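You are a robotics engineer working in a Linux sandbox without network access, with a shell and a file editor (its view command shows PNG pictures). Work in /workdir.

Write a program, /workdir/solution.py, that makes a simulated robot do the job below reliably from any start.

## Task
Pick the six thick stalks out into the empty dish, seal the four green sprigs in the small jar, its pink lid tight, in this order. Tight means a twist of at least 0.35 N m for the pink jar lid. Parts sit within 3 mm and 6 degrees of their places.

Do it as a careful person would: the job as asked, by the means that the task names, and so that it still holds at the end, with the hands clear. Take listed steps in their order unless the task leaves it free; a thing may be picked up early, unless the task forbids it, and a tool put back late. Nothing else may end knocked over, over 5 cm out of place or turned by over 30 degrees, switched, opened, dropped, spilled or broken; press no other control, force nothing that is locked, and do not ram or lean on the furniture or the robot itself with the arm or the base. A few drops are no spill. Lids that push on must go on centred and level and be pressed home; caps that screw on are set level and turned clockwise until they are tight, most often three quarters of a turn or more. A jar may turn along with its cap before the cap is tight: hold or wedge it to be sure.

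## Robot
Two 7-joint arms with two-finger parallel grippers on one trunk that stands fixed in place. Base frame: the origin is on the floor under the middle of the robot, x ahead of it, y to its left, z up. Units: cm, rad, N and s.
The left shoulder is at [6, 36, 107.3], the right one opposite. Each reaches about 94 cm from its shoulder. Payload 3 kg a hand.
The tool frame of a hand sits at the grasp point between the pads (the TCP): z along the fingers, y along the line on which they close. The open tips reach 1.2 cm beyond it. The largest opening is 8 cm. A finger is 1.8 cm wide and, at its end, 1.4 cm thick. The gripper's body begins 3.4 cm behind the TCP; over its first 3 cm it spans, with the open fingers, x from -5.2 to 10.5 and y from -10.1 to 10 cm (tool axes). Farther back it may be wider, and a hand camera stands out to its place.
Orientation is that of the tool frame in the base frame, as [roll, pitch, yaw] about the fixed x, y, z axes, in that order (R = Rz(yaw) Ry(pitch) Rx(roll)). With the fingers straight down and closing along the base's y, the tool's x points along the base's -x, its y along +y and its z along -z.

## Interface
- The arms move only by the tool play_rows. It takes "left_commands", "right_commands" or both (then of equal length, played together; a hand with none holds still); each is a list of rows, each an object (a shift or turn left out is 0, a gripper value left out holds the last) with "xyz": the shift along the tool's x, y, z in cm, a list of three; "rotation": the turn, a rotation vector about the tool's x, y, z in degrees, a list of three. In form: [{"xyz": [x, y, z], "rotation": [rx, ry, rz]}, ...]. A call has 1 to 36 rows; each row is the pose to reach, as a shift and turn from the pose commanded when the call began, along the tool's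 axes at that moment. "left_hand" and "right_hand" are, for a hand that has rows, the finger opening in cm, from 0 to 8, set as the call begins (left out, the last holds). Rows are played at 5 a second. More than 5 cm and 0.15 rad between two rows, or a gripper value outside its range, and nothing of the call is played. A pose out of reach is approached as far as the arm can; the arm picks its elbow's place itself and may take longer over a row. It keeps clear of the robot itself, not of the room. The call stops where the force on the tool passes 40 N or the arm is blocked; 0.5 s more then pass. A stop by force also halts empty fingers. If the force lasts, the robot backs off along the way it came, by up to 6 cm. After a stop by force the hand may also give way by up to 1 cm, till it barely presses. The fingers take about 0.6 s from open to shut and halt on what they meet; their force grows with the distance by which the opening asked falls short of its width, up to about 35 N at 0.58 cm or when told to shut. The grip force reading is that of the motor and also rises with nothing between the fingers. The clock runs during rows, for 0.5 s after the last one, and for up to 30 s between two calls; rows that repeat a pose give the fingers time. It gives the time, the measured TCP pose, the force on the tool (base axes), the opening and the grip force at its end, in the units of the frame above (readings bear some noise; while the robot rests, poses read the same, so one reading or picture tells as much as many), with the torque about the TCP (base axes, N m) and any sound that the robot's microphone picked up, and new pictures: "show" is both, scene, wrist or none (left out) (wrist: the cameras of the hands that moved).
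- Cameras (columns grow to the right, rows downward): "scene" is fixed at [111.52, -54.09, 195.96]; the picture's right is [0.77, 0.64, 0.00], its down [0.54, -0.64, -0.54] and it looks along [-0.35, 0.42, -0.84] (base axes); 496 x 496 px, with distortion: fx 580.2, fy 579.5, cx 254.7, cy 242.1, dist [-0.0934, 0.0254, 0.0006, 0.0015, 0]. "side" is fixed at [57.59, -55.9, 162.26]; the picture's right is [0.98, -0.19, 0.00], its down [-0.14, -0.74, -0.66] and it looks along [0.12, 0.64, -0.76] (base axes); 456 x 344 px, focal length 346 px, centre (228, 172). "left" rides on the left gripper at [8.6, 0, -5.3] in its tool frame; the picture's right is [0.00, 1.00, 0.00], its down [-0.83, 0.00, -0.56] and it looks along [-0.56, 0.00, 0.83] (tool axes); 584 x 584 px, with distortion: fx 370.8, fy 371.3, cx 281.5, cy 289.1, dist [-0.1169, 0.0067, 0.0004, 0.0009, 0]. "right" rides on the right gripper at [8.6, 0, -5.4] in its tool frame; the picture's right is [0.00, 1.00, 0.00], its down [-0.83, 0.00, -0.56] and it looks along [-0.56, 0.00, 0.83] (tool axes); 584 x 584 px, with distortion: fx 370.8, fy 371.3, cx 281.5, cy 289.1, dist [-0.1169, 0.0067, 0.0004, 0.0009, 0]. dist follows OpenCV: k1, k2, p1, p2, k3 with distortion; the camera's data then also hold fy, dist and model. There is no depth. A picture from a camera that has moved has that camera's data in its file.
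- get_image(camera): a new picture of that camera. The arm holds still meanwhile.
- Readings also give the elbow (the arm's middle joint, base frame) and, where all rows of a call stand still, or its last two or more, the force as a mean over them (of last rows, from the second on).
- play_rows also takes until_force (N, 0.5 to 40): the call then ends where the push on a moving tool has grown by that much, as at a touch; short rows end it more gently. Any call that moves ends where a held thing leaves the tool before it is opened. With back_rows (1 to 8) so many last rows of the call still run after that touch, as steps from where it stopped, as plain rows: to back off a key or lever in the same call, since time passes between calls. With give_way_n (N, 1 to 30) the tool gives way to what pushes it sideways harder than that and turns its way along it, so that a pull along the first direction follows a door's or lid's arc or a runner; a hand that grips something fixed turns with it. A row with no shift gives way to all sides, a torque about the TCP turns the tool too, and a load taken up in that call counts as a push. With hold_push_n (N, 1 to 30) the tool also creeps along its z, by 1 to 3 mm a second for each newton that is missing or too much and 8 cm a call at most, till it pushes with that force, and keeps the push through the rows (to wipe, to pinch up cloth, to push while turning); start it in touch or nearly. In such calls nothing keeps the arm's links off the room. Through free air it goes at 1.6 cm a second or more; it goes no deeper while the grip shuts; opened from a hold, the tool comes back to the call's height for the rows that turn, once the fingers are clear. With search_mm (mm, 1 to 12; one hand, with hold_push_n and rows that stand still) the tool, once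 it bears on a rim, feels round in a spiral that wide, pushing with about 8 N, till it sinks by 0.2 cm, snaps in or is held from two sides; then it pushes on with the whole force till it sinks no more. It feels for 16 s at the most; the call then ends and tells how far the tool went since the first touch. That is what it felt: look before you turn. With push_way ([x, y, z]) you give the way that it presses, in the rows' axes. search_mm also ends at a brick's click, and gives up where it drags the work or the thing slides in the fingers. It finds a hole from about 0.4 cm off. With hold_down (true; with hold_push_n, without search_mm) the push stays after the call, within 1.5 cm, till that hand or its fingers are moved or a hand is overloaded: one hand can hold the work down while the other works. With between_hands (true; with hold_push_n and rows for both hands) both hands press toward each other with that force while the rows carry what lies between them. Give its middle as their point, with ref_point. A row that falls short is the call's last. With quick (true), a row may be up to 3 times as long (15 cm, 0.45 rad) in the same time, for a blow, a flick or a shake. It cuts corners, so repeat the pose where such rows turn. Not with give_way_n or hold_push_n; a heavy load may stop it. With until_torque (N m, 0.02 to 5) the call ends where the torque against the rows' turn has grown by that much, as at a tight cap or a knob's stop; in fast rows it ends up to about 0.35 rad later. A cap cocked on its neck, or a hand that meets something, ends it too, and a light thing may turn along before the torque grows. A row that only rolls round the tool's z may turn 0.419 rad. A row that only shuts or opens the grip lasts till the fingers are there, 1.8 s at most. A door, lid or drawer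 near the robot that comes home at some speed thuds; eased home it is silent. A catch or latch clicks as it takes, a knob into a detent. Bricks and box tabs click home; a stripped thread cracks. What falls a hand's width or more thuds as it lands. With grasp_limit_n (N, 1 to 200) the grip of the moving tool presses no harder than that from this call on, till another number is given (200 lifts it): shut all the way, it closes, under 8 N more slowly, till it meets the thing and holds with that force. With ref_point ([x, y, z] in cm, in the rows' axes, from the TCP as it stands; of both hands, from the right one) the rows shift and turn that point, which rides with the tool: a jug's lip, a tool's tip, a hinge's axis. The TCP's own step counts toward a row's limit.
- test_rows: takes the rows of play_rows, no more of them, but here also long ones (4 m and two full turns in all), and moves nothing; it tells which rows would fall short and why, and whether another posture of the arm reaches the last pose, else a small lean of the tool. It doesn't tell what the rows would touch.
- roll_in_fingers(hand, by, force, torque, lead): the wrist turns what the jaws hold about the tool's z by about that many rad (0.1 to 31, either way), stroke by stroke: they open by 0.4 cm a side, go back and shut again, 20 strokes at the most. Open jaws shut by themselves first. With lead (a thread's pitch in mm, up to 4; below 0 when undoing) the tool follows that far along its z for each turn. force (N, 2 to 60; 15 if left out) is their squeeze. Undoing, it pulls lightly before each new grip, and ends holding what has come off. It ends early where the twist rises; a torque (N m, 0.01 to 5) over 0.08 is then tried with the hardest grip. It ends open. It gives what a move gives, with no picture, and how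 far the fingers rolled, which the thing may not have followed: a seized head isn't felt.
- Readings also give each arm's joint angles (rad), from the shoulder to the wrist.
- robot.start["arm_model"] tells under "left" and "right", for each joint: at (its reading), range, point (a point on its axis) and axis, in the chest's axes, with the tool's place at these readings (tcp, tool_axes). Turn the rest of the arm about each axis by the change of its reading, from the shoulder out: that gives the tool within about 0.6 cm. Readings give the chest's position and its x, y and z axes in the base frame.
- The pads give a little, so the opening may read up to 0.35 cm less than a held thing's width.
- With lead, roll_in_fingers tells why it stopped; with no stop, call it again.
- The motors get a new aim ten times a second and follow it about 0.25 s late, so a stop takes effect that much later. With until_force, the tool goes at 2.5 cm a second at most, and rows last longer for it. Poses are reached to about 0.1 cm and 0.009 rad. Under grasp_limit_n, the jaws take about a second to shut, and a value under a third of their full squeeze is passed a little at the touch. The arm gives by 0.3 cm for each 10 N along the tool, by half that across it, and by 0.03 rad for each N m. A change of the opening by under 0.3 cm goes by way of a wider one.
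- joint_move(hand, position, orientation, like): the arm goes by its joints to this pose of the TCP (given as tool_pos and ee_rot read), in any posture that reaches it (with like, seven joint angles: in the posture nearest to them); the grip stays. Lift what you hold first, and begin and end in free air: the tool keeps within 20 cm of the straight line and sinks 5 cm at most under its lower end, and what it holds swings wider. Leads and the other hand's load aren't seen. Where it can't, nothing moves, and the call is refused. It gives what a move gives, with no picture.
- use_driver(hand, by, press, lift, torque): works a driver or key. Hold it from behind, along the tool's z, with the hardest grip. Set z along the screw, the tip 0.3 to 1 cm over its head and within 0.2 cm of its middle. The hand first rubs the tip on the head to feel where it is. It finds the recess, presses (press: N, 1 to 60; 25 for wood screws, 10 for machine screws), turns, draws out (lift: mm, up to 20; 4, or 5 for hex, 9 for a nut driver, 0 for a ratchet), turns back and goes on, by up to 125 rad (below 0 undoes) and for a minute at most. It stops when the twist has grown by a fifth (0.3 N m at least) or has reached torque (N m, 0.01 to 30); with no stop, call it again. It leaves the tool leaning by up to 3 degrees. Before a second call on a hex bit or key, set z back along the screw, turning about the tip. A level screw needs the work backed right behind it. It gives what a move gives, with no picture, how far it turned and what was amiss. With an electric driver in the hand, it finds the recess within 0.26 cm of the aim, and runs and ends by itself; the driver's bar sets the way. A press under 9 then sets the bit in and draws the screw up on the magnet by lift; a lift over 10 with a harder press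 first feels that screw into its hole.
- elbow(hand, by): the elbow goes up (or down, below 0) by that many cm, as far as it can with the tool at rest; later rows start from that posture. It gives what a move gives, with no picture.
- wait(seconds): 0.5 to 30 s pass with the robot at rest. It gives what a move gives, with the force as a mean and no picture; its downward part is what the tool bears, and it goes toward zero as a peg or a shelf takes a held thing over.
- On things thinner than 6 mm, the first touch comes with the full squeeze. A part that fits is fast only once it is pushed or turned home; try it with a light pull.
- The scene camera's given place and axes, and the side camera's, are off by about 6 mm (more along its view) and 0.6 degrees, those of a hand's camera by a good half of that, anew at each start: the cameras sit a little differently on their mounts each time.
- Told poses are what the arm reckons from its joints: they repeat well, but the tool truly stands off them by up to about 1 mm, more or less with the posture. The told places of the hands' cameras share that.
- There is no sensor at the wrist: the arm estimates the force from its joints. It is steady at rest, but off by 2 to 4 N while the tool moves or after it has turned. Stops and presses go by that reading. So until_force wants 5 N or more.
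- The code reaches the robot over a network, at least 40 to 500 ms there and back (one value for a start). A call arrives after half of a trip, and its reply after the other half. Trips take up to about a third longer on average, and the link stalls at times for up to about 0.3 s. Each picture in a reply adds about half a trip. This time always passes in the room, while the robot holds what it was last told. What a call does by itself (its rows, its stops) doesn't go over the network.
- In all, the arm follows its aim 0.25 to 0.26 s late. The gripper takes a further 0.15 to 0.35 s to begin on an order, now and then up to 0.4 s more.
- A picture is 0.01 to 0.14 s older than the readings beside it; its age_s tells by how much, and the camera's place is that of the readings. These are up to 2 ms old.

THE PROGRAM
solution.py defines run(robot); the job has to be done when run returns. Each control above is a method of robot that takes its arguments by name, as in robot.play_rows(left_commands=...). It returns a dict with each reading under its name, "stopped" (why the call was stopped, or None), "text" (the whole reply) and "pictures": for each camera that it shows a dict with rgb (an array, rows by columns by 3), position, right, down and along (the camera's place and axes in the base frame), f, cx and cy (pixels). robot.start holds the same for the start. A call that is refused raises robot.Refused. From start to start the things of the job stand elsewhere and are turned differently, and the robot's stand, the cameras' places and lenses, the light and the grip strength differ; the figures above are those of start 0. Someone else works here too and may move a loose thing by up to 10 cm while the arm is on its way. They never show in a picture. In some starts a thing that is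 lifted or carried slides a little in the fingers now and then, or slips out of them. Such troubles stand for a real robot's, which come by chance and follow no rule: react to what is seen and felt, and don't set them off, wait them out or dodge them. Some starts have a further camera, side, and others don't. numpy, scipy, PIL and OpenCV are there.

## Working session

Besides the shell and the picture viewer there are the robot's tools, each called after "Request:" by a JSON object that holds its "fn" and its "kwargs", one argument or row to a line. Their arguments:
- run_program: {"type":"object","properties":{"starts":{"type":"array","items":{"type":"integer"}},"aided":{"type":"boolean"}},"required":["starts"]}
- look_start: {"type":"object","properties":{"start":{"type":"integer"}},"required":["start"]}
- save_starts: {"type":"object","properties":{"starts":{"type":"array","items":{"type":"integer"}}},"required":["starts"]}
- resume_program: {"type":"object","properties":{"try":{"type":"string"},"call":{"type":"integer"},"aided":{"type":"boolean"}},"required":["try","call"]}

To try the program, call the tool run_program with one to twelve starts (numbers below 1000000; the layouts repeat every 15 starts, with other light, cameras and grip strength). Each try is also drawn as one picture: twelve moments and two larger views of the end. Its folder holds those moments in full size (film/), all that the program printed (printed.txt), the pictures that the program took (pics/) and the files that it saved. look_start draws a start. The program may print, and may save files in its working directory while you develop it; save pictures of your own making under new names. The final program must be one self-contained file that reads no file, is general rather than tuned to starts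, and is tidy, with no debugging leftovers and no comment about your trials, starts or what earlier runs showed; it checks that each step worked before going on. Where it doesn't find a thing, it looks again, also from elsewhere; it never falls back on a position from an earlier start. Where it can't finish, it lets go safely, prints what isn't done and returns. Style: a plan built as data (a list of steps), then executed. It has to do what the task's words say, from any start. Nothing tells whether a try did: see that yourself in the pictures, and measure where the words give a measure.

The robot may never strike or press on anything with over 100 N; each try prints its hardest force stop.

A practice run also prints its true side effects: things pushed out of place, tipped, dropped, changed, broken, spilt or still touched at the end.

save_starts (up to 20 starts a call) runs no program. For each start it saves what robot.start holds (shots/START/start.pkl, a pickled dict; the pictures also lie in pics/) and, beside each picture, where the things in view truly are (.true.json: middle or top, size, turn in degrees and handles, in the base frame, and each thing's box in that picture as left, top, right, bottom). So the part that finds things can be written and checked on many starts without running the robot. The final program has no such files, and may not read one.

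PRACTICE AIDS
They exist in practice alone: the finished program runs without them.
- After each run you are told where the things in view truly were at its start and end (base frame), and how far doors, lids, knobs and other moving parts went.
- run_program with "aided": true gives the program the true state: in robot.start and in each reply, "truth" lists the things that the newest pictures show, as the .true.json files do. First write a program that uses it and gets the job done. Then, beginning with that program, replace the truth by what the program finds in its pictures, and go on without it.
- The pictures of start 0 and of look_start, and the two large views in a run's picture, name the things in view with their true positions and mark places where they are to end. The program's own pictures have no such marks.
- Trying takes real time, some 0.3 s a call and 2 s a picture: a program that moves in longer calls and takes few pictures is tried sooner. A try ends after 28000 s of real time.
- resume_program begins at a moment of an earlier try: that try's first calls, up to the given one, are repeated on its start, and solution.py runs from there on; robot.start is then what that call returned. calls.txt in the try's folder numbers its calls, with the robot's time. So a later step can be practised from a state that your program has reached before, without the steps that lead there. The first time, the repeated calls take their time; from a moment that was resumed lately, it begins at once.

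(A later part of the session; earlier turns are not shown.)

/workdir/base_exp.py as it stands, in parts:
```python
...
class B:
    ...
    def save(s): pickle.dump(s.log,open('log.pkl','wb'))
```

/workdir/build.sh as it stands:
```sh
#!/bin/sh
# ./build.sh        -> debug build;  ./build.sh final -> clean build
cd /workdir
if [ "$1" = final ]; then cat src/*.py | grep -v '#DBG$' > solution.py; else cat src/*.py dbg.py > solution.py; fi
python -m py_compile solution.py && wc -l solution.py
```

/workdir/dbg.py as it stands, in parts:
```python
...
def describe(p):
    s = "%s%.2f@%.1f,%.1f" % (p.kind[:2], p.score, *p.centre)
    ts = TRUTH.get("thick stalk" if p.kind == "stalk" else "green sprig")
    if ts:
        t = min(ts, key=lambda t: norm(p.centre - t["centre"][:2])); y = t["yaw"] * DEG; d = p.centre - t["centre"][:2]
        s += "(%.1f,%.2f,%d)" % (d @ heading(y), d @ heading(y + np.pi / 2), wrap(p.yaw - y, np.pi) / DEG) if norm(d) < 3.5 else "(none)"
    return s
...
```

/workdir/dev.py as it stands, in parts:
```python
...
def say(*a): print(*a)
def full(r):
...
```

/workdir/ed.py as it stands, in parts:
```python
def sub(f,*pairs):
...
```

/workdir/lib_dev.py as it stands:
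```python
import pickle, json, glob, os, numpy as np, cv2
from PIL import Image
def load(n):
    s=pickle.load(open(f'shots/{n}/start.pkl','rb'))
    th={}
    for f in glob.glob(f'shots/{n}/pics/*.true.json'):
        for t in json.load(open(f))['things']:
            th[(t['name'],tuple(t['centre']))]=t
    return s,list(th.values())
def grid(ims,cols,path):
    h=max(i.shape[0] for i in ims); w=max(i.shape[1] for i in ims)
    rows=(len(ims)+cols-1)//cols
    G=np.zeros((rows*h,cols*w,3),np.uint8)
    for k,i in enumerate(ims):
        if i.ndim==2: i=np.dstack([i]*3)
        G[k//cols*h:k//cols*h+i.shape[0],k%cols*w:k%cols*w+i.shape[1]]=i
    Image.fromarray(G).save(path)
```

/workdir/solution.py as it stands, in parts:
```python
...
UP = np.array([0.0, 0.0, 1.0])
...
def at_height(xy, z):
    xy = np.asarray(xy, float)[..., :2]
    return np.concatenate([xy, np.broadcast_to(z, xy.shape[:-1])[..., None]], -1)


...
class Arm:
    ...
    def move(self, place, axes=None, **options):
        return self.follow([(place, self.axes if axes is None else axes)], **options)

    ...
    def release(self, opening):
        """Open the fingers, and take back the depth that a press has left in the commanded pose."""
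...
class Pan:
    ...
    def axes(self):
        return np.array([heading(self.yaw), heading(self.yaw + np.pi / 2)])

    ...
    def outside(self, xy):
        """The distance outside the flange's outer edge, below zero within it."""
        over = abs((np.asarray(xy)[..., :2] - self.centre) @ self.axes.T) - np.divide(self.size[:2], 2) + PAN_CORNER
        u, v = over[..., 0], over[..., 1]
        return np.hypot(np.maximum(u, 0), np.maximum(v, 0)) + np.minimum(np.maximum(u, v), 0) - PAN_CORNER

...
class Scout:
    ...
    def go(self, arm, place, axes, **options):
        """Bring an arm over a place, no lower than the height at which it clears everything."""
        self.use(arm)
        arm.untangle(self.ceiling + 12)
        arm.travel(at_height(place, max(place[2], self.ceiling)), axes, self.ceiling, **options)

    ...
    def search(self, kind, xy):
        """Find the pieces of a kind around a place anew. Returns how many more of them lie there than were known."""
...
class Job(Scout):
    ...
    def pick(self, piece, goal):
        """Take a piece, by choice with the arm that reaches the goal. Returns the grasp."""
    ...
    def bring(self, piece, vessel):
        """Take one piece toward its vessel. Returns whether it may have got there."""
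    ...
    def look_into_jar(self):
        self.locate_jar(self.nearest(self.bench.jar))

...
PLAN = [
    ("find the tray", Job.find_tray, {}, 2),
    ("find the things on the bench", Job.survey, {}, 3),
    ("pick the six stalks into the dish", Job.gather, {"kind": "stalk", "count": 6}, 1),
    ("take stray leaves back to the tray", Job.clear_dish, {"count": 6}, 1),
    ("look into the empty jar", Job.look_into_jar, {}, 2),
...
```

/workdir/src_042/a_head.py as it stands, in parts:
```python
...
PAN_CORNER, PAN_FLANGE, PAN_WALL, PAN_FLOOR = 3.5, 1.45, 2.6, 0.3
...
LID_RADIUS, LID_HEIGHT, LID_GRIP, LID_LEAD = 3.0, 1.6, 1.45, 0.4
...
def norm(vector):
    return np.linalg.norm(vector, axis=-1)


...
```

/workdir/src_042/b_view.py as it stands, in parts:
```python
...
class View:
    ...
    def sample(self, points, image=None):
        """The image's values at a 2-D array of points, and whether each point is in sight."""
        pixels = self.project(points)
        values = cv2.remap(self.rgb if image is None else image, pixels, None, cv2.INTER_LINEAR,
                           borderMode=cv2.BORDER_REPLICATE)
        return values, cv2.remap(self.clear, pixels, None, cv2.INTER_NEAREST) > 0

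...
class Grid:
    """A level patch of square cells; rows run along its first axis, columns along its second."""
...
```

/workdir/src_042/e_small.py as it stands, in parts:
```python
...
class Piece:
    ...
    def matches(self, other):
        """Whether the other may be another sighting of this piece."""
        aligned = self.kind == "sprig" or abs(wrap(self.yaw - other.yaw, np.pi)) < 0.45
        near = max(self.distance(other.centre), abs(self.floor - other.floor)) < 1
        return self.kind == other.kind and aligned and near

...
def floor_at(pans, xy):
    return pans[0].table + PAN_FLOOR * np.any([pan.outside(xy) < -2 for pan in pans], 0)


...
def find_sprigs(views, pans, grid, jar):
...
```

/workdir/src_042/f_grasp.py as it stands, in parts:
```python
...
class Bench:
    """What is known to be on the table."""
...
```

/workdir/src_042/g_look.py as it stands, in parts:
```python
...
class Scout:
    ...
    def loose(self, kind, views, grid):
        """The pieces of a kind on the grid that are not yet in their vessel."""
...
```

View /workdir/v.png

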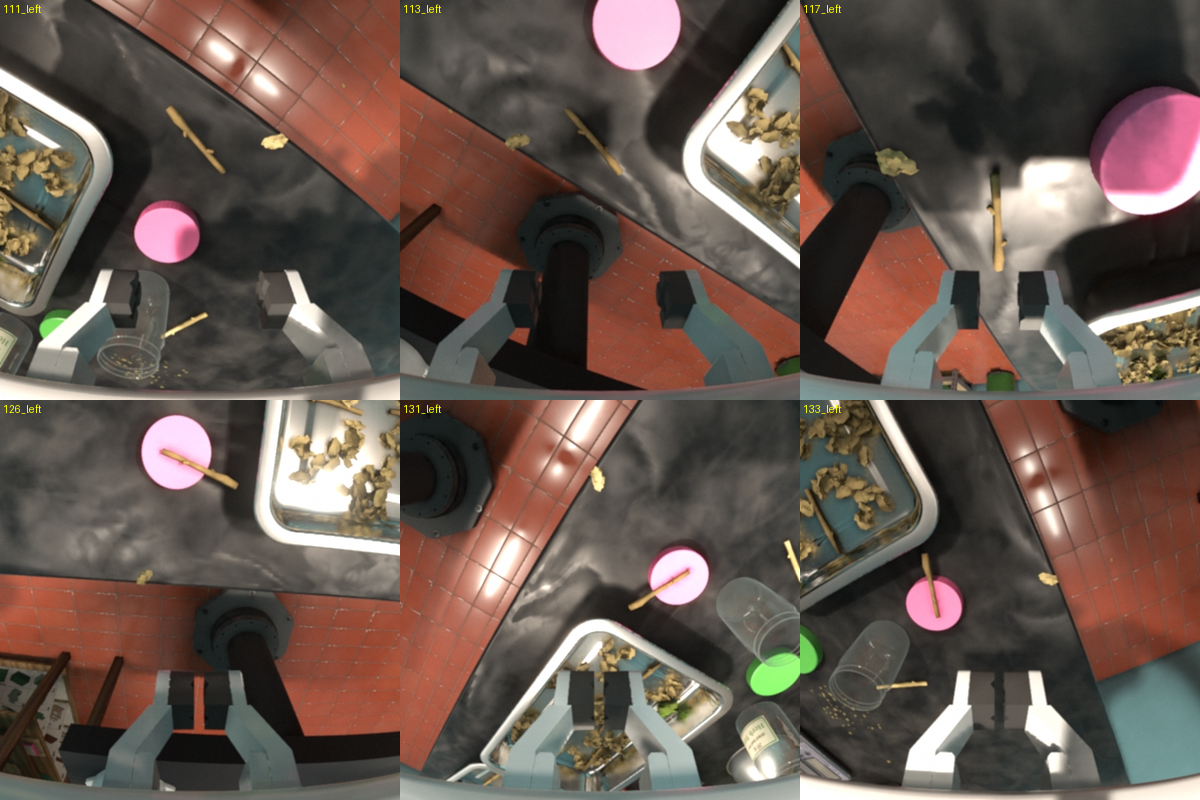

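View /workdir/v2.png

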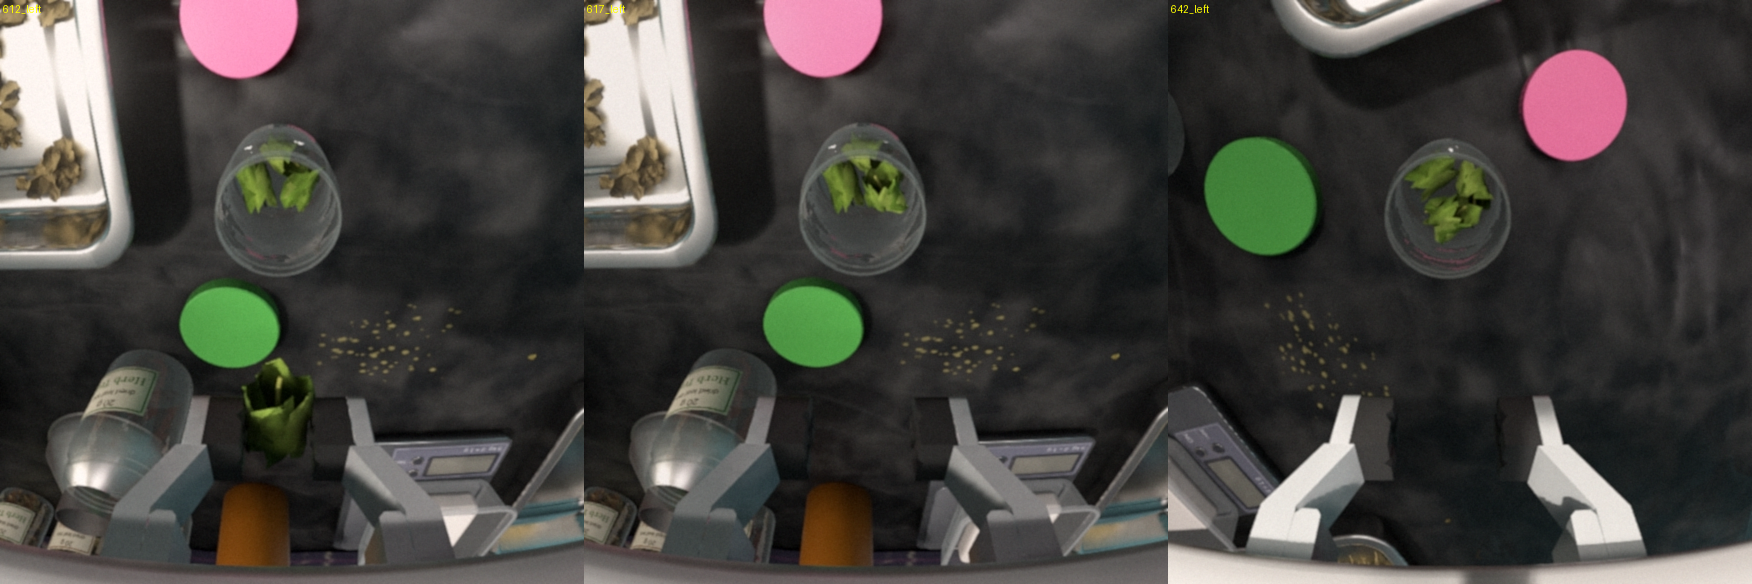

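```bash
cd /workdir && sed -n 1,170p src/e_small.py; grep -n "def floor_at" -A22 src/d_find.py;  grep -n "def find_lid" -A22 src/d_find.py
```

```text
# ---------------------------------------------------------------- finding stalks and sprigs

@dataclass(eq=False)
class Piece:
    """A stalk or a sprig lying on a surface at the height floor."""
    kind: str
    centre: np.ndarray
    yaw: float
    floor: float
    score: float
    length: float
    leaves: tuple = None
    put_down: int = 0

    @property
    def width(self):
        return STALK_WIDTH if self.kind == "stalk" else SPRIG_WIDTH

    @property
    def spine(self):
        """Seven points along the piece's axis."""
        steps = np.linspace(-0.5, 0.5, 7)[:, None] * (self.length - self.width)
        return at_height(self.centre + steps * heading(self.yaw), self.floor + self.width / 2)

    def distance(self, xy):
        """The distance from the piece's axis."""
        offset = abs((xy[..., :2] - self.centre) @ np.array([heading(self.yaw), heading(self.yaw + np.pi / 2)]).T)
        return np.hypot(np.maximum(offset[..., 0] - (self.length - self.width) / 2, 0), offset[..., 1])

    def matches(self, other):
        """Whether the other may be another sighting of this piece."""
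        aligned = self.kind == "sprig" or abs(wrap(self.yaw - other.yaw, np.pi)) < 0.45
        near = max(self.distance(other.centre), abs(self.floor - other.floor)) < 1
        return self.kind == other.kind and aligned and near

    def litter(self, xy):
        """How surely leaves lie at these places near the piece."""
        if self.leaves is None:
            return np.zeros(xy.shape[:-1])
        grid, share = self.leaves
        return share[grid.cells(xy)] * (self.distance(xy) > 0.4)


def floor_at(pans, xy):
    return pans[0].table + PAN_FLOOR * np.any([pan.outside(xy) < -2 for pan in pans], 0)


def mirrored(pans, xy, top):
    """Whether places lie behind the inside of a pan's wall, from this inset down, where reflections show."""
    return np.any([(top < -pan.outside(xy)) & (-pan.outside(xy) < PAN_WALL + 0.07) for pan in pans], 0)


def sightings(views, pans, grid, lift):
    """For each view that sees some of the grid: the view, the grid's points and how well it sees each."""
    points = at_height(grid.xy, floor_at(pans, grid.xy) + lift)
    for view in views:
        weight = np.float32(view.sample(points, view.light)[1])
        seen = points[weight > 0]
        weight[weight > 0] = np.all([pan.shows(seen, view.eye) for pan in pans], 0) * np.minimum(
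            1, (26 / norm(seen - view.eye)) ** 4)
        if weight.max() > 0.1:
            yield view, points, weight


def grain(rgb):
    """The direction across the local edges as (cos, sin) of twice its angle, short where it is unclear."""
    level = np.log(blur(rgb, 0.7) + 10)
    u, v = np.gradient(level, axis=(0, 1))
    uu, uv, vv = (blur(product.mean(2), 0.8) for product in (u * u, u * v, v * v))
    return np.array([uu - vv, 2 * uv]) / (uu + vv + 1e-4)


def trimmed(stalk):
    """The stalk with the middle and the length that its ends give, if both lie bare."""
    grid, tan = stalk.leaves
    steps = np.arange(-110, 111) * 0.05
    line = stalk.centre + steps[:, None] * heading(stalk.yaw)
    band = line + np.linspace(-0.2, 0.2, 5)[:, None, None] * heading(stalk.yaw + np.pi / 2)
    runs = ndimage.label(tan[grid.cells(band)].max(0) > 0.45)[0]
    run = steps[runs == runs[110]]
    if not runs[110] or not 6.0 < np.ptp(run) < 7.7:
        return stalk
    return replace(stalk, centre=stalk.centre + run.mean() * heading(stalk.yaw), length=np.ptp(run))


def rod_votes(maps, grid, angle):
    """For each cell, how well a rod at this angle in degrees fits the maps of tan, of grain and of what is hidden."""
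    def along(image, length, width):
        return cv2.blur(image, tuple(2 * int(extent / grid.cell / 2) + 1 for extent in (width, length)))

    def upright(image):
        return cv2.warpAffine(np.float32(image), spin, size.tolist())

    spin = cv2.getRotationMatrix2D(grid.middle[::-1].tolist(), -float(angle), 1)
    size = np.int32(abs(spin[:, :2]) @ grid.shape[::-1] + 4 / grid.cell)
    spin[:, 2] += size // 2 - grid.middle[::-1]
    tan, cos, sin, hidden = maps
    tan, lined = upright(tan), upright(-cos * np.cos(2 * angle * DEG) - sin * np.sin(2 * angle * DEG))
    core, flank = ramp(along(tan, 0.3, 0.25), 0.15, 0.6), along(tan, 0.6, 0.3)
    flank = sum(np.roll(flank, side * round(0.65 / grid.cell), 1) for side in (-1, 1))
    votes = core * ramp(along(lined, 0.8, 0.6), 0.35, 0.8) * (1 - 0.25 * flank)
    votes -= 1.5 * np.maximum(1 - core - upright(hidden), 0)
    return cv2.warpAffine(along(votes, 6.2, 0), spin, grid.shape[::-1], flags=cv2.INTER_LINEAR | cv2.WARP_INVERSE_MAP)


def find_stalks(views, pans, grid, rim=None):
    """Straight tan rods, which leaves may partly cover, the likeliest first; given a rim, those on its flange."""
    def layer(view, points, weight):
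        tan = view.sample(points, view.tint("tan"))[0]
        return np.array([tan, *grain(view.sample(points)[0])]), weight * ~mirror

    mirror = mirrored(pans, grid.xy, 1.55) & (rim is None)
    allowed, height = (abs(rim.outside(grid.xy) + 0.7) < 1.3, rim.size[2]) if rim else (~mirror, 0)
    maps, seen = fuse(itertools.starmap(layer, sightings(views, pans, grid, height + STALK_WIDTH / 2)), 0.03)
    if not np.any(seen * allowed):
        return []
    maps = np.float32([*maps, seen < 0.05])
    best, best_yaw = np.zeros(grid.shape, np.float32), np.zeros(grid.shape)
    for angle in range(0, 180, 3):
        score = rod_votes(maps, grid, angle)
        best_yaw[score > best] = angle * DEG + bearing(grid.axes[0])
        best = np.maximum(best, score * allowed)
    find_stalks.dbg = maps, best.copy() #DBG
    stalks = []
    while best.max() > (0.55 if rim else 0.06) and len(stalks) < 25:
        cell = np.unravel_index(best.argmax(), best.shape)
        centre, yaw = grid.xy[cell], best_yaw[cell]
        floor = rim.top + 0.1 if rim else float(floor_at(pans, centre))
        stalk = Piece("stalk", centre, yaw, floor, float(best[cell]), STALK_LENGTH, (grid, maps[0]))
        stalks.append(trimmed(stalk))
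        offset = abs((grid.xy - centre) @ np.array([heading(yaw), heading(yaw + np.pi / 2)]).T)
        parallel = abs(wrap(best_yaw - yaw, np.pi)) < 20 * DEG
        best[(offset[..., 0] < np.where(parallel, 5.5, 1)) & (offset[..., 1] < 0.5 + 0.08 * offset[..., 0])] = 0
    return [stalk for stalk in stalks if not rim or rim.outside(stalk.spine[1:-1]).max() > -0.8]


def find_leaves(stalks, dish):
    """The middles of the broad tan patches on the dish's floor beside the stalks that were found in it."""
    if not stalks:
        return []
    grid = stalks[0].leaves[0]
    tan = np.min([stalk.litter(grid.xy) for stalk in stalks], 0) * (dish.outside(grid.xy) < -PAN_WALL)
    labels, count = ndimage.label(blur(tan, 0.4 / grid.cell) > 0.55)
    find_leaves.dbg = grid, blur(tan, 0.4 / grid.cell) #DBG
    return [grid.xy[labels == k].mean(0) for k in range(1, count + 1)]


def past_jar(points, eye, jar):
    """Whether points are seen without looking through what lies in the jar."""
    if jar is None:
        return True
    slant = (eye - points)[..., :2] / (eye[2] - points[..., 2:])
    return np.all([norm(points[..., :2] + slant * rise - jar) > JAR_RADIUS for rise in (-1, 0, 2, 4)], 0)


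def blobs(views, pans, grid, colour, lift, jar=None):
    """The patches on which the views agree that they have this colour: (cells' places, agreement)."""
    share = fuse(((view.sample(points, view.tint(colour))[0], weight * past_jar(points, view.eye, jar))
                  for view, points, weight in sightings(views, pans, grid, lift)), 0.03)[0]
    labels, count = ndimage.label(blur(share * ~mirrored(pans, grid.xy, 2), 0.12 / grid.cell) > 0.4)
    return [(grid.xy[labels == k], share[labels == k].mean()) for k in range(1, count + 1)]


def find_sprigs(views, pans, grid, jar):
    sprigs = []
    for cells, share in blobs(views, pans, grid, "green", 1.1, jar):
        area = len(cells) * grid.cell ** 2
        if 0.8 < area < 16:
```

```bash
cd /workdir && python - <<'EOF'
from ed import sub
sub('e',
'''    """A stalk or a sprig lying on a surface at the height floor."""''',
'''    """A stalk or a sprig lying at the height floor, of which rise is due to something that props it up."""''',
'''    put_down: int = 0
''','''    rise: float = 0.0
    put_down: int = 0
''',
'def find_stalks(views, pans, grid, rim=None):','def find_stalks(views, pans, grid, rim=None, rise=0.0):',
'if rim else (~mirror, 0)','if rim else (~mirror, rise)',
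'(0.55 if rim else 0.06)','(0.55 if height else 0.06)',
'else float(floor_at(pans, centre))\n        stalk','else float(floor_at(pans, centre)) + rise\n        stalk',
'STALK_LENGTH, (grid, maps[0]))','STALK_LENGTH, (grid, maps[0]), rise)')
sub('g',
('    def loose(self, kind, views, grid):','        for pan in bench.pans:\n            around'),
'''    def loose(self, kind, views, grid, rises=RISES):
        """The pieces of a kind on the grid that are not yet in their vessel. A higher rise must fit clearly better."""
        bench, stalks = self.bench, []
        if kind == "sprig":
            sprigs = find_sprigs(views, bench.pans, grid, bench.jar)
            for sprig in sprigs:
                if bench.lid is not None and norm(sprig.centre - bench.lid) < LID_RADIUS:
                    sprig.floor += RISES[-1]
            return sprigs
        for rise in rises:
            lower = list(stalks)
            for stalk in find_stalks(views, bench.pans, grid, rise=rise):
                rivals = [other for other in lower if stalk.matches(replace(other, floor=stalk.floor))]
                if all(stalk.score > other.score + (0.25 if other.rise == 0 else 0) for other in rivals):
                    stalks = [other for other in stalks if other not in rivals] + [stalk]
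''',
'''        bench.pieces = self.loose("stalk", views, fine) + self.loose("sprig", views, medium)''',
'''        bench.pieces = self.loose("stalk", views, fine, RISES if again else [0]) + self.loose("sprig", views, medium)''',
'''Grid(piece.centre, 7, 0.06, piece.yaw))
''','''Grid(piece.centre, 7, 0.06, piece.yaw), [piece.rise])
''',
'''

class Scout:''','''# How far a stalk's middle is raised: lying on the floor, leaning on a lid, lying on a lid.
RISES = (0, LID_HEIGHT / 2, LID_HEIGHT + 0.1)


class Scout:''')
sub('h','floor=bench.table + PAN_FLOOR, put_down=','floor=bench.table + PAN_FLOOR, rise=0, put_down=')
EOF
sed -n 6,18p src/g_look.py; ./build.sh final; python lint.py | grep -v "undefined top"; awk 'length>120' solution.py; sed -n 170,215p src/e_small.py; sed -n 1,50p src/b_view.py; grep -n "LID_HEIGHT.*=" src/a_head.py
```

```text
OVERVIEW = [[(42, 20), (48, 2), (55, -12), (61, -23)], [(50, 55), (55, 35), (61, 18)], [(40, -35), (50, -35), (61, -5)]]
# Views of the bench: (beyond the tray's middle, to its left, distance, turn of the hand, slant), angles in degrees.
SURVEY = ([(-8, left, 30, 0, 12) for left in (-30, -10, 10, 30)] + [(22, left, 32, 0, 28) for left in (30, 16, 2, -14)]
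          + [(0, left, 20, 80, 15) for left in (-7, 7)] + [(13, left, 33, 165, -6) for left in (30, 10, -10, -30)]
          + [(0, left, 20, 165, 8) for left in (-7, 7)])
WIDER_SURVEY = [(beyond, left, 32, spin, 8) for left in (-44, 48) for beyond, spin in ((-6, 0), (8, 150))]
# How far a stalk's middle is raised: lying on the floor, leaning on a lid, lying on a lid.
RISES = (0, LID_HEIGHT / 2, LID_HEIGHT + 0.1)


class Scout:
    """The robot's arms, and what their cameras have seen of the bench."""

1950 solution.py
unused []
dbg []
        area = len(cells) * grid.cell ** 2
        if 0.8 < area < 16:
            centre = cells.mean(0)
            axis = np.linalg.eigh(np.cov(cells.T))[1][:, 1]
            ahead = (cells - centre) @ axis > 0
            for part in [cells] if area < 8.5 else [cells[ahead], cells[~ahead]]:
                yaw = bearing(np.linalg.eigh(np.cov(part.T))[1][:, 1])
                sprigs.append(Piece("sprig", part.mean(0), yaw, float(floor_at(pans, centre)),
                                    share * min(area / 4.5, 1), SPRIG_LENGTH))
    return sorted(sprigs, key=lambda sprig: -sprig.score)


def green_change(before, after, xy, z):
    """The area around a place in which something green has come or shifted between two views from one pose."""
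    grid = Grid(xy, 3, 0.06)
    points = at_height(grid.xy, z)
    green = np.max([view.sample(points, view.tint("green"))[0] for view in (before, after)], 0)
    old, new = (np.log(blur(view.sample(points)[0], 1) + 10) for view in (before, after))
    return ndimage.binary_opening((green > 0.3) & (abs(new - old).max(-1) > 0.2), iterations=2).sum() * grid.cell ** 2


def find_lid(views, pans, grid, lift):
    """The middle of the pink lid whose top is this high, or None."""
    fits = [fit_lid(views, cells.mean(0), floor_at(pans, cells.mean(0)) + lift)
            for cells, _ in blobs(views, pans, grid, "pink", lift) if 12 < len(cells) * grid.cell ** 2 < 50]
    centre, score = max(fits, key=lambda fit: fit[1], default=(None, 0))
    say("lid", centre, score) #DBG
    return centre if score > 0.35 else None


def find_clutter(views, table, grid, unknown):
    """The tops of whatever stands on the unknown cells: space is free where bare table shows behind it."""
    def bare(view):
        light, ok = view.sample(at_height(grid.xy, table), view.light)
        usual = np.percentile(light[ok & unknown] if (ok & unknown).any() else view.light, 40)
        return np.float32((view.light < usual + 0.45) * view.tint("grey"))

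    images = [bare(view) for view in views]
    tops, solid = np.zeros(grid.shape), unknown
    for z in table + np.arange(0.5, TRAVEL_HEIGHT - 2, 0.5):
        free, seen = fuse(view.sample(at_height(grid.xy, z), image) for view, image in zip(views, images))
        solid = solid & (free < (0.3 if z < table + 2 else 0.08)) & (seen > 2)
        tops[solid] = z
    labels, count = ndimage.label(ndimage.binary_opening(tops > table + 1))
    return np.array([0] + [np.percentile(tops[labels == k], 20) + 0.3 for k in range(1, count + 1)])[labels]


# ---------------------------------------------------------------- pictures

def blur(image, sigma):
    return cv2.GaussianBlur(np.float32(image), (0, 0), sigma)


def pixel_values(image, pixels):
    return ndimage.map_coordinates(image, [pixels[..., 1], pixels[..., 0]], order=1, mode="nearest")


def ramp(value, low, high):
    return np.clip((value - low) / (high - low), 0, 1)


@dataclass(eq=False)
class Camera:
    """What all views of one hand camera share: the correction of its mount, and its colour cast."""
    mount: np.ndarray = field(default_factory=lambda: np.zeros(6))
    cast: np.ndarray = field(default_factory=lambda: np.zeros(2, np.float32))


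class View:
    """A picture from a hand camera."""

    def __init__(self, picture, camera, tool_pose, opening):
        self.rgb = np.ascontiguousarray(picture["rgb"], np.uint8)
        self.camera, self.mount, self.tool_pose, self.opening = camera, camera.mount, tool_pose, opening
        self.told_place = np.array(picture["position"], float)
        self.told_axes = np.array([picture[name] for name in ("right", "down", "along")], float).T
        self.lens = np.array([[picture["f"], 0, picture["cx"]],
                              [0, picture.get("fy", picture["f"]), picture["cy"]], [0, 0, 1]])
        self.distortion = np.array(picture.get("dist", np.zeros(5)), float)
        self.clear = self.past_gripper()
        self.light = np.log(blur(self.rgb.mean(2), 0.8) + 10)

    def pose(self):
        return self.told_place + self.told_axes @ self.mount[:3], self.told_axes @ turn(self.mount[3:])

    @property
    def eye(self):
        return self.pose()[0]

    def project(self, points):
        place, axes = self.pose()
        local = (np.asarray(points, np.float32) - np.float32(place)) @ np.float32(axes)
        depth = np.maximum(local[..., 2], 1e-3)
        x, y = np.clip(local[..., 0] / depth, -2, 2), np.clip(local[..., 1] / depth, -2, 2)
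        k1, k2, p1, p2, k3 = self.distortion.tolist()
23:LID_RADIUS, LID_HEIGHT, LID_GRIP, LID_LEAD = 3.0, 1.6, 1.45, 0.4
```

```bash
cd /workdir && cat dev.py | head -60; cp solution.py cand.py; ./build.sh && cat >> solution.py <<'EOF'
def on_lid(job):
    b = job.bench
    job.look_into_jar()
    key = min([(81.6, 37.7, "stalk", 4.2), (73.4, 30.4, "stalk", 2.3), (62.8, 44.1, "sprig", 0.8), (76.1, 43.3, "stalk", 0.3), (76.4, 37.4, "stalk", 5.2)], key=lambda k: norm(b.jar - k[:2]))
    kind, off = key[2:]
    p = min((p for p in b.pieces if p.kind == kind and p.score > 0.5), key=lambda p: norm(p.centre - (56, 30)))
    g = job.pick(p, b.lid); arm = g.arm
    load = g.load @ g.axes.T
    way = (load[6] - load[0])[:2]; way /= norm(way)
    way = max((way, -way), key=lambda w: min(norm(b.lid + 6 * w - b.jar) - 3, b.tray.outside(b.lid + 6 * w), 8))
    place = at_height(b.lid + off * way - load[3, :2], g.place[2] + LID_HEIGHT + 0.4)
    job.go(arm, place, g.axes); arm.lower(place); arm.release(arm.width + 1.5); arm.move(place + 6 * UP, step=1)
    job.search(kind, b.lid)
    for _ in range(2):
        near = [p for p in b.pieces if p.kind == kind and norm(p.centre - b.lid) < off + 2.5]
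        if not near: break
        p = max(near, key=lambda p: p.score)
        say("PIECE", describe(p), p.rise, p.floor)
        ok = job.bring(p, b.dish.centre if kind == "stalk" else b.jar); say("->", ok)
        if ok: break
PLAN[2:] = [("on lid", on_lid, {}, 1)]
EOF
```

```text
from lib_dev import *
import time
for _f in sorted(glob.glob('src/*.py')): exec(compile(open(_f).read(),_f,'exec'))
RUNS=sorted(glob.glob('runs/00[678]_start*'),key=lambda r:int(r.split('start')[1])%15)
def data(r,cal=True):
    L=pickle.load(open(r+'/log.pkl','rb'))
    M={s:Camera() for s in('left','right')}
    if cal: M={k:Camera(m) for k,m in pickle.load(open('v/cal_%s.pkl'%os.path.basename(r),'rb')).items()}
    V=[]
    for l in L:
        v=View(l['pic'],M[l['cam']],l['pose'],l['width']); v.tag=l['tag']; v.cam=l['cam']; V.append(v)
    T={}
    for l in L:
        for t in l['truth'] or []:
            ts=T.setdefault(t['name'],[])
            if not any(norm(np.subtract(t['centre'],o['centre']))<.5 for o in ts): ts.append(t)
    if cal:
        tr=T['picking tray'][0]; g=Grid(tr['centre'],(16,30),.5,tr['yaw']*DEG); loc=abs((g.xy-g.centre)@g.axes.T); P=at_height(g.xy[(loc[...,0]>14)|(loc[...,1]>20)],76)[None]
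        for k,c in M.items():
            S=[v.sample(P,v.chroma()) for v in V if v.cam==k]; c.cast=np.median(np.concatenate([s[ok] for s,ok in S]),0)
    return V,T,M
def pans(T): return [Pan(np.array(T[n][0]['centre'][:2]),T[n][0]['yaw']*DEG,s,76.) for n,s in(('picking tray',TRAY_SIZE),('empty steel dish',DISH_SIZE))]
np.set_printoptions(precision=2,suppress=True,linewidth=220)
def say(*a): print(*a)
def full(r):
    r=glob.glob('runs/'+r+'*')[0] if not r.startswith('runs') else r
    L=pickle.load(open(r+'/meta.pkl','rb')); fs=[f for f in sorted(glob.glob(r+'/pics/*.png'),key=lambda f:int(os.path.basename(f).split('_')[0])) if '/000_' not in f]
    fs=fs[len(fs)-len(L['pics']):]
    C={k:Camera(*v) for k,v in L['cams'].items()}
    import functools
    @functools.lru_cache(40)
    def view(i):
        l=L['pics'][i]; v=View(dict(l['pic'],rgb=np.array(Image.open(fs[i]).convert('RGB'))),C[l['cam']],l['pose'],l['width']); v.l=l; v.i=i
        v.pans=l['pans'] and [Pan(*p) for p in l['pans']]; return v
    L['view']=view; L['idx']=lambda *tags:[i for i,l in enumerate(L['pics']) if all(t in l['tags'] for t in tags)]
    return L
def sheet(L,idx,size=300,cols=6,path='v/a.png'):
    ims=[]
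    for i in idx:
        v=L['view'](i); im=cv2.resize(v.rgb,(size,size),interpolation=cv2.INTER_AREA); cv2.putText(im,'%d t%d %s'%(i,v.l['clock'],[t for t in v.l['tags'] if 'look' not in t and '<' not in t][0]),(3,14),0,.45,(0,255,255)); ims.append(im)
    grid(ims,cols,path)
2041 solution.py
```

```bash
cd /workdir && cat > t43.py <<'EOF'
from dev import *
def say(*a): pass
class S: pass
n=0
for r in sorted(glob.glob('runs/03[679]_start*/meta.pkl')+glob.glob('runs/041*/meta.pkl'))[::-1]:
    r=os.path.dirname(r); L=full(r); idx=L['idx']('search')
    for k in range(0,len(idx)-2,3):
        V=[L['view'](i) for i in idx[k:k+3]]
        if idx[k+2]-idx[k]!=2: continue
        xy=np.mean([v.told_place[:2]+v.told_axes[:2,2]*(76-v.told_place[2])/v.told_axes[2,2] for v in V],0)
        s=S(); s.bench=Bench(*V[0].pans,V[0].l['jar'])
        found=Scout.loose(s,'stalk',V,Grid(xy,16,0.08)); n+=1
        for p in found:
            if p.rise and norm(p.centre-xy)<12.5:
                flat=[q.score for q in find_stalks(V,s.bench.pans,Grid(p.centre,7,0.08)) if p.matches(replace(q,floor=p.floor))]
                print(r,idx[k],p.centre,'rise %.1f score %.2f'%(p.rise,p.score),np.array(flat),'tray out %.1f'%s.bench.tray.outside(p.centre),flush=True)
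                g=Grid(p.centre,7,0.05); im=np.uint8(V[1].sample(at_height(g.xy,p.floor+.3))[0]); Image.fromarray(im).save('v/r_%s_%d.png'%(r[-3:],idx[k]))
    print('.',n,flush=True)
EOF
rm -f v/r_*; (nice timeout 600 python t43.py > t43.log 2>&1 &)
```

```text
(no output)
```

Request:
{"fn": "run_program", "kwargs": {
  "starts": [200,199,203,193,198],
  "aided": true
}}

```text
start 200: the program ran to its end; ended at 227 s after 101 calls; force stops 0; side effects: none; picture: runs/043_start200/film.png
truly, at the start (base frame, cm): empty steel dish middle [69.0, -22.3, 77.5], turned 97.0 degrees; thick stalk middle [79.4, 28.3, 76.3], turned -100.0 degrees; thick stalk middle [65.1, 26.2, 76.3], turned -161.0 degrees; thick stalk middle [71.0, -3.0, 76.6], turned 40.0 degrees; thick stalk middle [62.6, 0.9, 76.6], turned -107.0 degrees; thick stalk middle [70.5, 3.2, 76.6], turned 18.0 degrees; thick stalk middle [54.6, 12.8, 76.3], turned -107.0 degrees; sample jar middle [81.6, 37.7, 80.4], turned -6.0 degrees; green sprig middle [71.9, 26.4, 76.9], turned -142.0 degrees; green sprig middle [83.9, 13.1, 76.9], turned 171.0 degrees; green sprig middle [58.2, 26.7, 76.9], turned 69.0 degrees; green sprig middle [82.8, 1.7, 76.9], turned 94.0 degrees; pink jar lid middle [64.2, 33.9, 76.8], turned -97.0 degrees; batch card middle [88.5, -25.0, 76.1], turned -87.0 degrees; teapot middle [81.0, -58.0, 95.7], turned -80.0 degrees; teapot lid middle [81.0, -58.3, 101.4], turned -80.0 degrees
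truly, at the end (base frame, cm): empty steel dish middle [69.0, -22.3, 77.5], turned 97.0 degrees; thick stalk middle [79.4, 28.3, 76.3], turned -100.0 degrees; thick stalk middle [63.8, -21.6, 76.6], turned -139.0 degrees; thick stalk middle [71.0, -3.0, 76.6], turned 40.0 degrees; thick stalk middle [62.6, 0.9, 76.6], turned -107.0 degrees; thick stalk middle [70.5, 3.2, 76.6], turned 18.0 degrees; thick stalk middle [54.6, 12.8, 76.3], turned -107.0 degrees; sample jar middle [81.6, 37.7, 80.4], turned -6.0 degrees; green sprig middle [71.9, 26.4, 76.9], turned -142.0 degrees; green sprig middle [83.9, 13.1, 76.9], turned 171.0 degrees; green sprig middle [58.2, 26.7, 76.9], turned 69.0 degrees; green sprig middle [82.8, 1.7, 76.9], turned 94.0 degrees; pink jar lid middle [64.2, 33.9, 76.8], turned -98.0 degrees; teapot lid middle [81.0, -58.3, 101.4], turned -80.0 degrees; batch card middle [88.5, -25.0, 76.1], turned -87.0 degrees; teapot middle [81.0, -58.0, 95.7], turned -80.0 degrees
truly, parts that move: kettle switch turns from 0 (shut) to 14 (open) degrees: 0 at the start, 0 to 0 on the way, 0 at the end
Done. | real 338s cpu 36s pics 37

start 199: the program ran to its end; ended at 152 s after 74 calls; force stops 0; side effects: none; picture: runs/043_start199/film.png
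truly, at the start (base frame, cm): empty steel dish middle [68.8, -22.2, 77.5], turned -101.0 degrees; thick stalk middle [54.3, 5.5, 76.3], turned 75.0 degrees; thick stalk middle [69.7, 6.1, 76.6], turned -80.0 degrees; thick stalk middle [73.3, -3.4, 76.6], turned -81.0 degrees; thick stalk middle [68.8, 15.6, 76.6], turned -97.0 degrees; thick stalk middle [76.0, 37.3, 76.3], turned -17.0 degrees; thick stalk middle [56.5, 26.1, 76.3], turned 75.0 degrees; sample jar middle [73.4, 30.4, 80.4], turned -77.0 degrees; green sprig middle [74.7, 13.4, 77.2], turned 67.0 degrees; green sprig middle [82.1, 6.4, 76.9], turned 169.0 degrees; green sprig middle [82.7, 15.1, 76.9], turned -53.0 degrees; green sprig middle [65.6, -2.9, 77.2], turned 95.0 degrees; pink jar lid middle [65.1, 28.5, 76.8], turned -77.0 degrees; picking tray middle [67.5, 6.0, 78.2], turned 0.0 degrees
truly, at the end (base frame, cm): empty steel dish middle [68.8, -22.2, 77.5], turned -101.0 degrees; thick stalk middle [54.3, 5.5, 76.3], turned 75.0 degrees; thick stalk middle [69.7, 6.1, 76.6], turned -80.0 degrees; thick stalk middle [73.3, -3.4, 76.6], turned -81.0 degrees; thick stalk middle [76.0, 37.3, 76.3], turned -17.0 degrees; thick stalk middle [61.8, 32.7, 76.3], turned 59.0 degrees; sample jar middle [73.4, 30.4, 80.4], turned -77.0 degrees; green sprig middle [74.7, 13.4, 77.2], turned 67.0 degrees; green sprig middle [82.1, 6.4, 76.9], turned 169.0 degrees; green sprig middle [82.7, 15.1, 76.9], turned -53.0 degrees; green sprig middle [65.6, -2.9, 77.2], turned 95.0 degrees; pink jar lid middle [65.1, 28.5, 76.8], turned -77.0 degrees; teapot lid middle [81.0, -58.3, 101.4], turned -80.0 degrees; small screw lid middle [86.0, 26.0, 76.7], turned -90.0 degrees; teapot middle [81.0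, -58.0, 95.7], turned -80.0 degrees; picking tray middle [67.5, 6.0, 78.2], turned 0.0 degrees
Could not on lid: the load slipped out of the fingers.
Not done: on lid. | real 280s cpu 29s pics 29

start 203: the program ran to its end; ended at 176 s after 76 calls; force stops 0; side effects: none; picture: runs/043_start203/film.png
truly, at the start (base frame, cm): empty steel dish middle [65.3, -24.3, 77.5], turned -90.0 degrees; thick stalk middle [80.3, -5.4, 76.3], turned -102.0 degrees; thick stalk middle [65.7, 4.2, 76.6], turned -34.0 degrees; thick stalk middle [74.9, 1.8, 76.6], turned 96.0 degrees; thick stalk middle [61.9, -2.4, 76.6], turned -81.0 degrees; thick stalk middle [61.6, 12.0, 76.6], turned 41.0 degrees; thick stalk middle [67.8, -2.8, 76.6], turned 108.0 degrees; sample jar middle [62.8, 44.1, 80.4], turned -142.0 degrees; green sprig middle [77.2, 27.0, 76.9], turned 143.0 degrees; green sprig middle [71.1, 41.5, 76.9], turned 30.0 degrees; green sprig middle [67.2, 26.5, 76.9], turned -118.0 degrees; green sprig middle [57.0, 25.4, 76.9], turned -54.0 degrees; pink jar lid middle [65.2, 34.8, 76.8], turned -78.0 degrees; picking tray middle [66.9, 5.4, 78.2], turned 1.0 degrees
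truly, at the end (base frame, cm): empty steel dish middle [65.3, -24.3, 77.5], turned -90.0 degrees; thick stalk middle [80.3, -5.4, 76.3], turned -102.0 degrees; thick stalk middle [65.7, 4.2, 76.6], turned -34.0 degrees; thick stalk middle [74.9, 1.8, 76.6], turned 96.0 degrees; thick stalk middle [61.9, -2.4, 76.6], turned -81.0 degrees; thick stalk middle [61.6, 12.0, 76.6], turned 41.0 degrees; thick stalk middle [67.8, -2.8, 76.6], turned 108.0 degrees; sample jar middle [62.8, 44.2, 80.4], turned -142.0 degrees; green sprig middle [77.2, 27.0, 76.9], turned 143.0 degrees; green sprig middle [71.1, 41.5, 76.9], turned 30.0 degrees; green sprig middle [67.2, 26.5, 76.9], turned -118.0 degrees; green sprig middle [57.0, 25.3, 76.9], turned -54.0 degrees; pink jar lid middle [65.2, 34.8, 76.8], turned -78.0 degrees; teapot lid middle [81.0, -58.3, 101.4], turned -80.0 degrees; picking tray middle [66.9, 5.4, 78.2], turned 1.0 degrees; teapot middle [81.0, -58.0, 95.7], turned -80.0 degrees
Could not on lid: something is in the way.
Not done: on lid. | real 302s cpu 29s pics 28

start 193: the program ran to its end; ended at 240 s after 99 calls; force stops 0; side effects: none; picture: runs/043_start193/film.png
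truly, at the start (base frame, cm): empty steel dish middle [69.0, -22.2, 77.5], turned -88.0 degrees; thick stalk middle [82.6, 14.8, 76.3], turned -114.0 degrees; thick stalk middle [58.1, 27.2, 76.3], turned 124.0 degrees; thick stalk middle [71.2, -5.6, 76.6], turned 161.0 degrees; thick stalk middle [55.1, -10.3, 76.3], turned -90.0 degrees; thick stalk middle [54.1, 7.1, 76.3], turned 72.0 degrees; thick stalk middle [73.3, 8.0, 76.6], turned -123.0 degrees; sample jar middle [76.1, 43.3, 80.4], turned -87.0 degrees; green sprig middle [70.9, 14.9, 77.2], turned -19.0 degrees; green sprig middle [61.8, -1.0, 77.2], turned -61.0 degrees; green sprig middle [82.2, 6.3, 76.9], turned -73.0 degrees; green sprig middle [65.7, 5.9, 77.2], turned 5.0 degrees; pink jar lid middle [67.8, 31.1, 76.8], turned -63.0 degrees; teapot lid middle [81.0, -58.3, 101.4], turned -80.0 degrees; picking tray middle [67.5, 6.0, 78.2], turned 0.0 degrees; teapot middle [81.0, -58.0, 95.7], turned -80.0 degrees
truly, at the end (base frame, cm): empty steel dish middle [69.0, -22.2, 77.5], turned -88.0 degrees; thick stalk middle [82.6, 14.8, 76.3], turned -114.0 degrees; thick stalk middle [67.6, -21.7, 76.6], turned 46.0 degrees; thick stalk middle [71.2, -5.6, 76.6], turned 161.0 degrees; thick stalk middle [55.1, -10.3, 76.3], turned -90.0 degrees; thick stalk middle [54.1, 7.1, 76.3], turned 72.0 degrees; thick stalk middle [73.3, 8.0, 76.6], turned -123.0 degrees; sample jar middle [76.1, 43.3, 80.4], turned -87.0 degrees; green sprig middle [70.9, 14.9, 77.2], turned -19.0 degrees; green sprig middle [61.8, -1.0, 77.2], turned -61.0 degrees; green sprig middle [82.2, 6.3, 76.9], turned -73.0 degrees; green sprig middle [65.7, 5.9, 77.2], turned 5.0 degrees; pink jar lid middle [67.8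, 31.1, 76.8], turned -63.0 degrees; batch card middle [88.5, -25.0, 76.1], turned -87.0 degrees; teapot lid middle [81.0, -58.3, 101.4], turned -80.0 degrees; teapot middle [81.0, -58.0, 95.7], turned -80.0 degrees
Done. | real 387s cpu 38s pics 36

start 198: the program ran to its end; ended at 226 s after 99 calls; force stops 0; side effects: none; picture: runs/043_start198/film.png
truly, at the start (base frame, cm): empty steel dish middle [62.0, -18.4, 77.5], turned 2.0 degrees; thick stalk middle [74.6, 11.6, 76.6], turned 108.0 degrees; thick stalk middle [73.2, 20.4, 76.6], turned 113.0 degrees; thick stalk middle [64.5, 0.4, 76.6], turned 167.0 degrees; thick stalk middle [54.5, 5.3, 76.3], turned -87.0 degrees; thick stalk middle [55.0, 43.9, 76.3], turned 37.0 degrees; thick stalk middle [63.5, 11.1, 76.6], turned -126.0 degrees; sample jar middle [76.4, 37.4, 80.4], turned -4.0 degrees; green sprig middle [82.9, 21.3, 76.9], turned -131.0 degrees; green sprig middle [61.3, 47.4, 76.9], turned 130.0 degrees; green sprig middle [69.3, 31.0, 76.9], turned -68.0 degrees; green sprig middle [53.6, 15.2, 76.9], turned -110.0 degrees; pink jar lid middle [62.7, 34.7, 76.8], turned -89.0 degrees; picking tray middle [67.5, 11.0, 78.2], turned 0.0 degrees
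truly, at the end (base frame, cm): empty steel dish middle [62.0, -18.4, 77.5], turned 2.0 degrees; thick stalk middle [74.6, 11.6, 76.6], turned 108.0 degrees; thick stalk middle [73.2, 20.4, 76.6], turned 113.0 degrees; thick stalk middle [64.5, 0.4, 76.6], turned 167.0 degrees; thick stalk middle [54.5, 5.3, 76.3], turned -87.0 degrees; thick stalk middle [61.9, -13.8, 76.6], turned 5.0 degrees; thick stalk middle [63.5, 11.1, 76.6], turned -126.0 degrees; sample jar middle [76.4, 37.4, 80.4], turned -4.0 degrees; green sprig middle [82.9, 21.3, 76.9], turned -131.0 degrees; green sprig middle [61.3, 47.4, 76.9], turned 130.0 degrees; green sprig middle [69.3, 31.0, 76.9], turned -68.0 degrees; green sprig middle [53.6, 15.2, 76.9], turned -110.0 degrees; pink jar lid middle [62.7, 34.7, 76.8], turned -89.0 degrees; teapot lid middle [81.1, -53.3, 101.4], turned -80.0 degrees; picking tray middle [67.5, 11.0, 78.2], turned 0.0 degrees; teapot middle [81.0, -53.0, 95.7], turned -80.0 degrees
Done. | real 365s cpu 34s pics 36
```

```bash
cd /workdir && for s in 200 193 198 203; do echo == $s; tail -n +8 runs/043_start$s/log.txt | grep -v "   tray\|   dish" | cut -c1-130; done; grep -v '^\.' t43.log; tail -1 t43.log; python - <<'EOF'
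from PIL import Image, ImageDraw
import glob
im=Image.new('RGB',(1600,800))
for i,(s,k) in enumerate([(200,-3),(200,-2),(193,-3),(193,-2),(198,-3),(198,-2),(203,-1)]):
    f=sorted(glob.glob(f'runs/043_start{s}/pics/*.png'))[k]
    im.paste(Image.open(f).resize((400,400)),((i%4)*400,(i//4)*400))
im.paste(Image.open(sorted(glob.glob('runs/043_start203/film/*.png'))[-2]).resize((400,400)),(1200,400))
im.save('v.png')
EOF
```

```text
== 200
 117 jar [81.61 37.71] 0.38 err [0.01 0.01]
 125   sight st0.93@65.0,26.2(0.1,-0.02,-1)
 125   plan l sh0.8/0.0 sk0 lean[0. 0.] w1.6 c0.3
 136   sight st0.88@65.1,26.2(0.0,0.04,-1)
 143   touch 0.04
 147   width 0.57 litter 0.02
 147   inward 0.00 25
 171 search [64.16 33.91] 1 st0.64@68.7,35.4(-0.1,-0.10,0)
 171 PIECE st0.64@68.7,35.4(-0.1,-0.10,0) 0 75.97
 177 jar [81.61 37.67] 0.32 err [ 0.01 -0.03]
 187   sight st0.76@68.7,35.4(-0.1,-0.04,-3)
 187   plan l sh-1.6/0.0 sk0 lean[0. 0.] w1.6 c0.7
 197   sight st0.51@68.9,35.4(-0.2,0.03,0)
 204   touch 0.03
 207   width 0.57 litter 0.06
 207   inward 0.00 25
 215   lay [ 65.46 -20.38  78.54] [  0. -12.] 1.98
 227 -> True
Done.
== 193
 128   sight st0.93@58.2,27.2(-0.1,-0.09,0)
 128   plan l sh0.0/0.0 sk0 lean[0. 0.] w1.6 c0.1
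 138   sight st0.84@58.3,27.1(-0.2,-0.10,2)
 146   touch 0.04
 149   width 0.56 litter 0.01
 149   inward 5.43 25
 177 search [67.83 31.11] 1 st0.90@67.7,31.4(0.1,-0.07,0)
 177 PIECE st0.90@67.7,31.4(0.1,-0.07,0) 0.80 76.78
 183 jar [76.16 43.3 ] 0.41 err [ 0.06 -0.  ]
 191   sight st0.91@67.8,31.3(-0.0,-0.07,0)
 191   plan l sh0.0/0.0 sk90 lean[0. 0.] w7.9 c3.3
 205   sight st0.80@68.3,31.6(-0.0,-0.67,0)
 214   touch None
 218   width 6.36 litter 0.01
 218   inward 0.00 25
 226   lay [ 66.74 -21.01  78.34] [-16.   0.] 1.56
 239 -> True
Done.
== 198
 125   sight st0.99@55.0,43.9(-0.0,-0.01,-1)
 125   plan l sh0.0/0.0 sk0 lean[0. 0.] w1.6 c0.1
 137   sight st0.99@55.0,43.8(-0.0,-0.07,-1)
 143   touch 0.22
 147   width 0.56 litter 0.03
 147   inward 8.45 25
 172 search [62.71 34.69] 2 st0.74@67.2,38.1(0.4,0.12,-2) st0.42@67.4,37.6(0.3,-0.38,1)
 172 PIECE st0.74@67.2,38.1(0.4,0.12,-2) 0 75.84
 177 jar [76.27 37.43] 0.28 err [-0.13  0.03]
 185   sight st0.95@66.9,37.7(-0.1,-0.04,-2)
 185   plan l sh0.0/0.0 sk0 lean[0. 0.] w1.6 c0.3
 194   sight st0.65@67.5,38.1(0.7,-0.07,-2)
 202   touch 0.21
 206   width 0.59 litter 0.03
 206   inward 0.00 25
 214   lay [ 61.88 -13.93  78.02] [0. 0.] 0.23
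 226 -> True
Done.
== 203
 119 jar [62.7  44.09] 0.40 err [-0.1  -0.01]
 127   sight sp0.91@56.9,25.4(-0.1,-0.06,0)
 127   plan l sh0.0/0.0 sk0 lean[0. 0.] w3.4 c0.0
 136   sight sp0.91@56.9,25.4(-0.1,-0.05,-4)
 145   touch -0.01
 149   width 1.89 litter 0.00
 149   inward 5.69 25
Could not on lid: something is in the way.
Not done: on lid.
runs/039_start182 60 [58.24 51.18] rise 1.7 score 0.56 [] tray out -3.0
runs/039_start180 59 [80.15 12.1 ] rise 1.7 score 0.56 [] tray out -3.1
runs/037_start172 133 [75.8  11.79] rise 1.7 score 0.56 [] tray out -3.0
runs/037_start172 154 [75.72 11.88] rise 1.7 score 0.60 [] tray out -3.1
runs/036_start160 43 [80.78 15.49] rise 1.7 score 0.55 [] tray out -3.1
runs/036_start160 124 [81.15 16.81] rise 1.7 score 0.64 [] tray out -3.0
runs/036_start154 84 [75.72  4.31] rise 1.7 score 0.64 [] tray out -3.2
runs/036_start154 99 [75.95  4.68] rise 0.8 score 0.60 [] tray out -2.9
runs/036_start154 171 [75.87  4.89] rise 0.8 score 0.61 [0.07] tray out -3.0
runs/036_start152 66 [57.81 51.61] rise 0.8 score 0.60 [] tray out -3.0
runs/036_start152 72 [58.03 51.45] rise 0.8 score 0.60 [] tray out -2.9
runs/036_start150 50 [80.87  4.71] rise 0.8 score 0.64 [] tray out -3.0
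runs/036_start150 91 [81.02  5.08] rise 0.8 score 0.60 [] tray out -3.0
runs/036_start150 112 [80.66 12.73] rise 1.7 score 0.61 [] tray out -3.3
runs/036_start150 118 [80.72 12.53] rise 1.7 score 0.68 [] tray out -3.2
runs/036_start149 58 [75.81 13.44] rise 1.7 score 0.60 [] tray out -3.0
runs/036_start147 57 [79.11  4.79] rise 1.7 score 0.66 [] tray out -3.1
runs/036_start147 79 [80.31  4.61] rise 1.7 score 0.60 [] tray out -3.0
runs/036_start147 91 [80.28  4.65] rise 1.7 score 0.66 [] tray out -3.1
runs/036_start147 103 [80.35  3.04] rise 1.7 score 0.63 [] tray out -2.9
runs/036_start147 103 [80.35  3.04] rise 1.7 score 0.63 [] tray out -2.9
```

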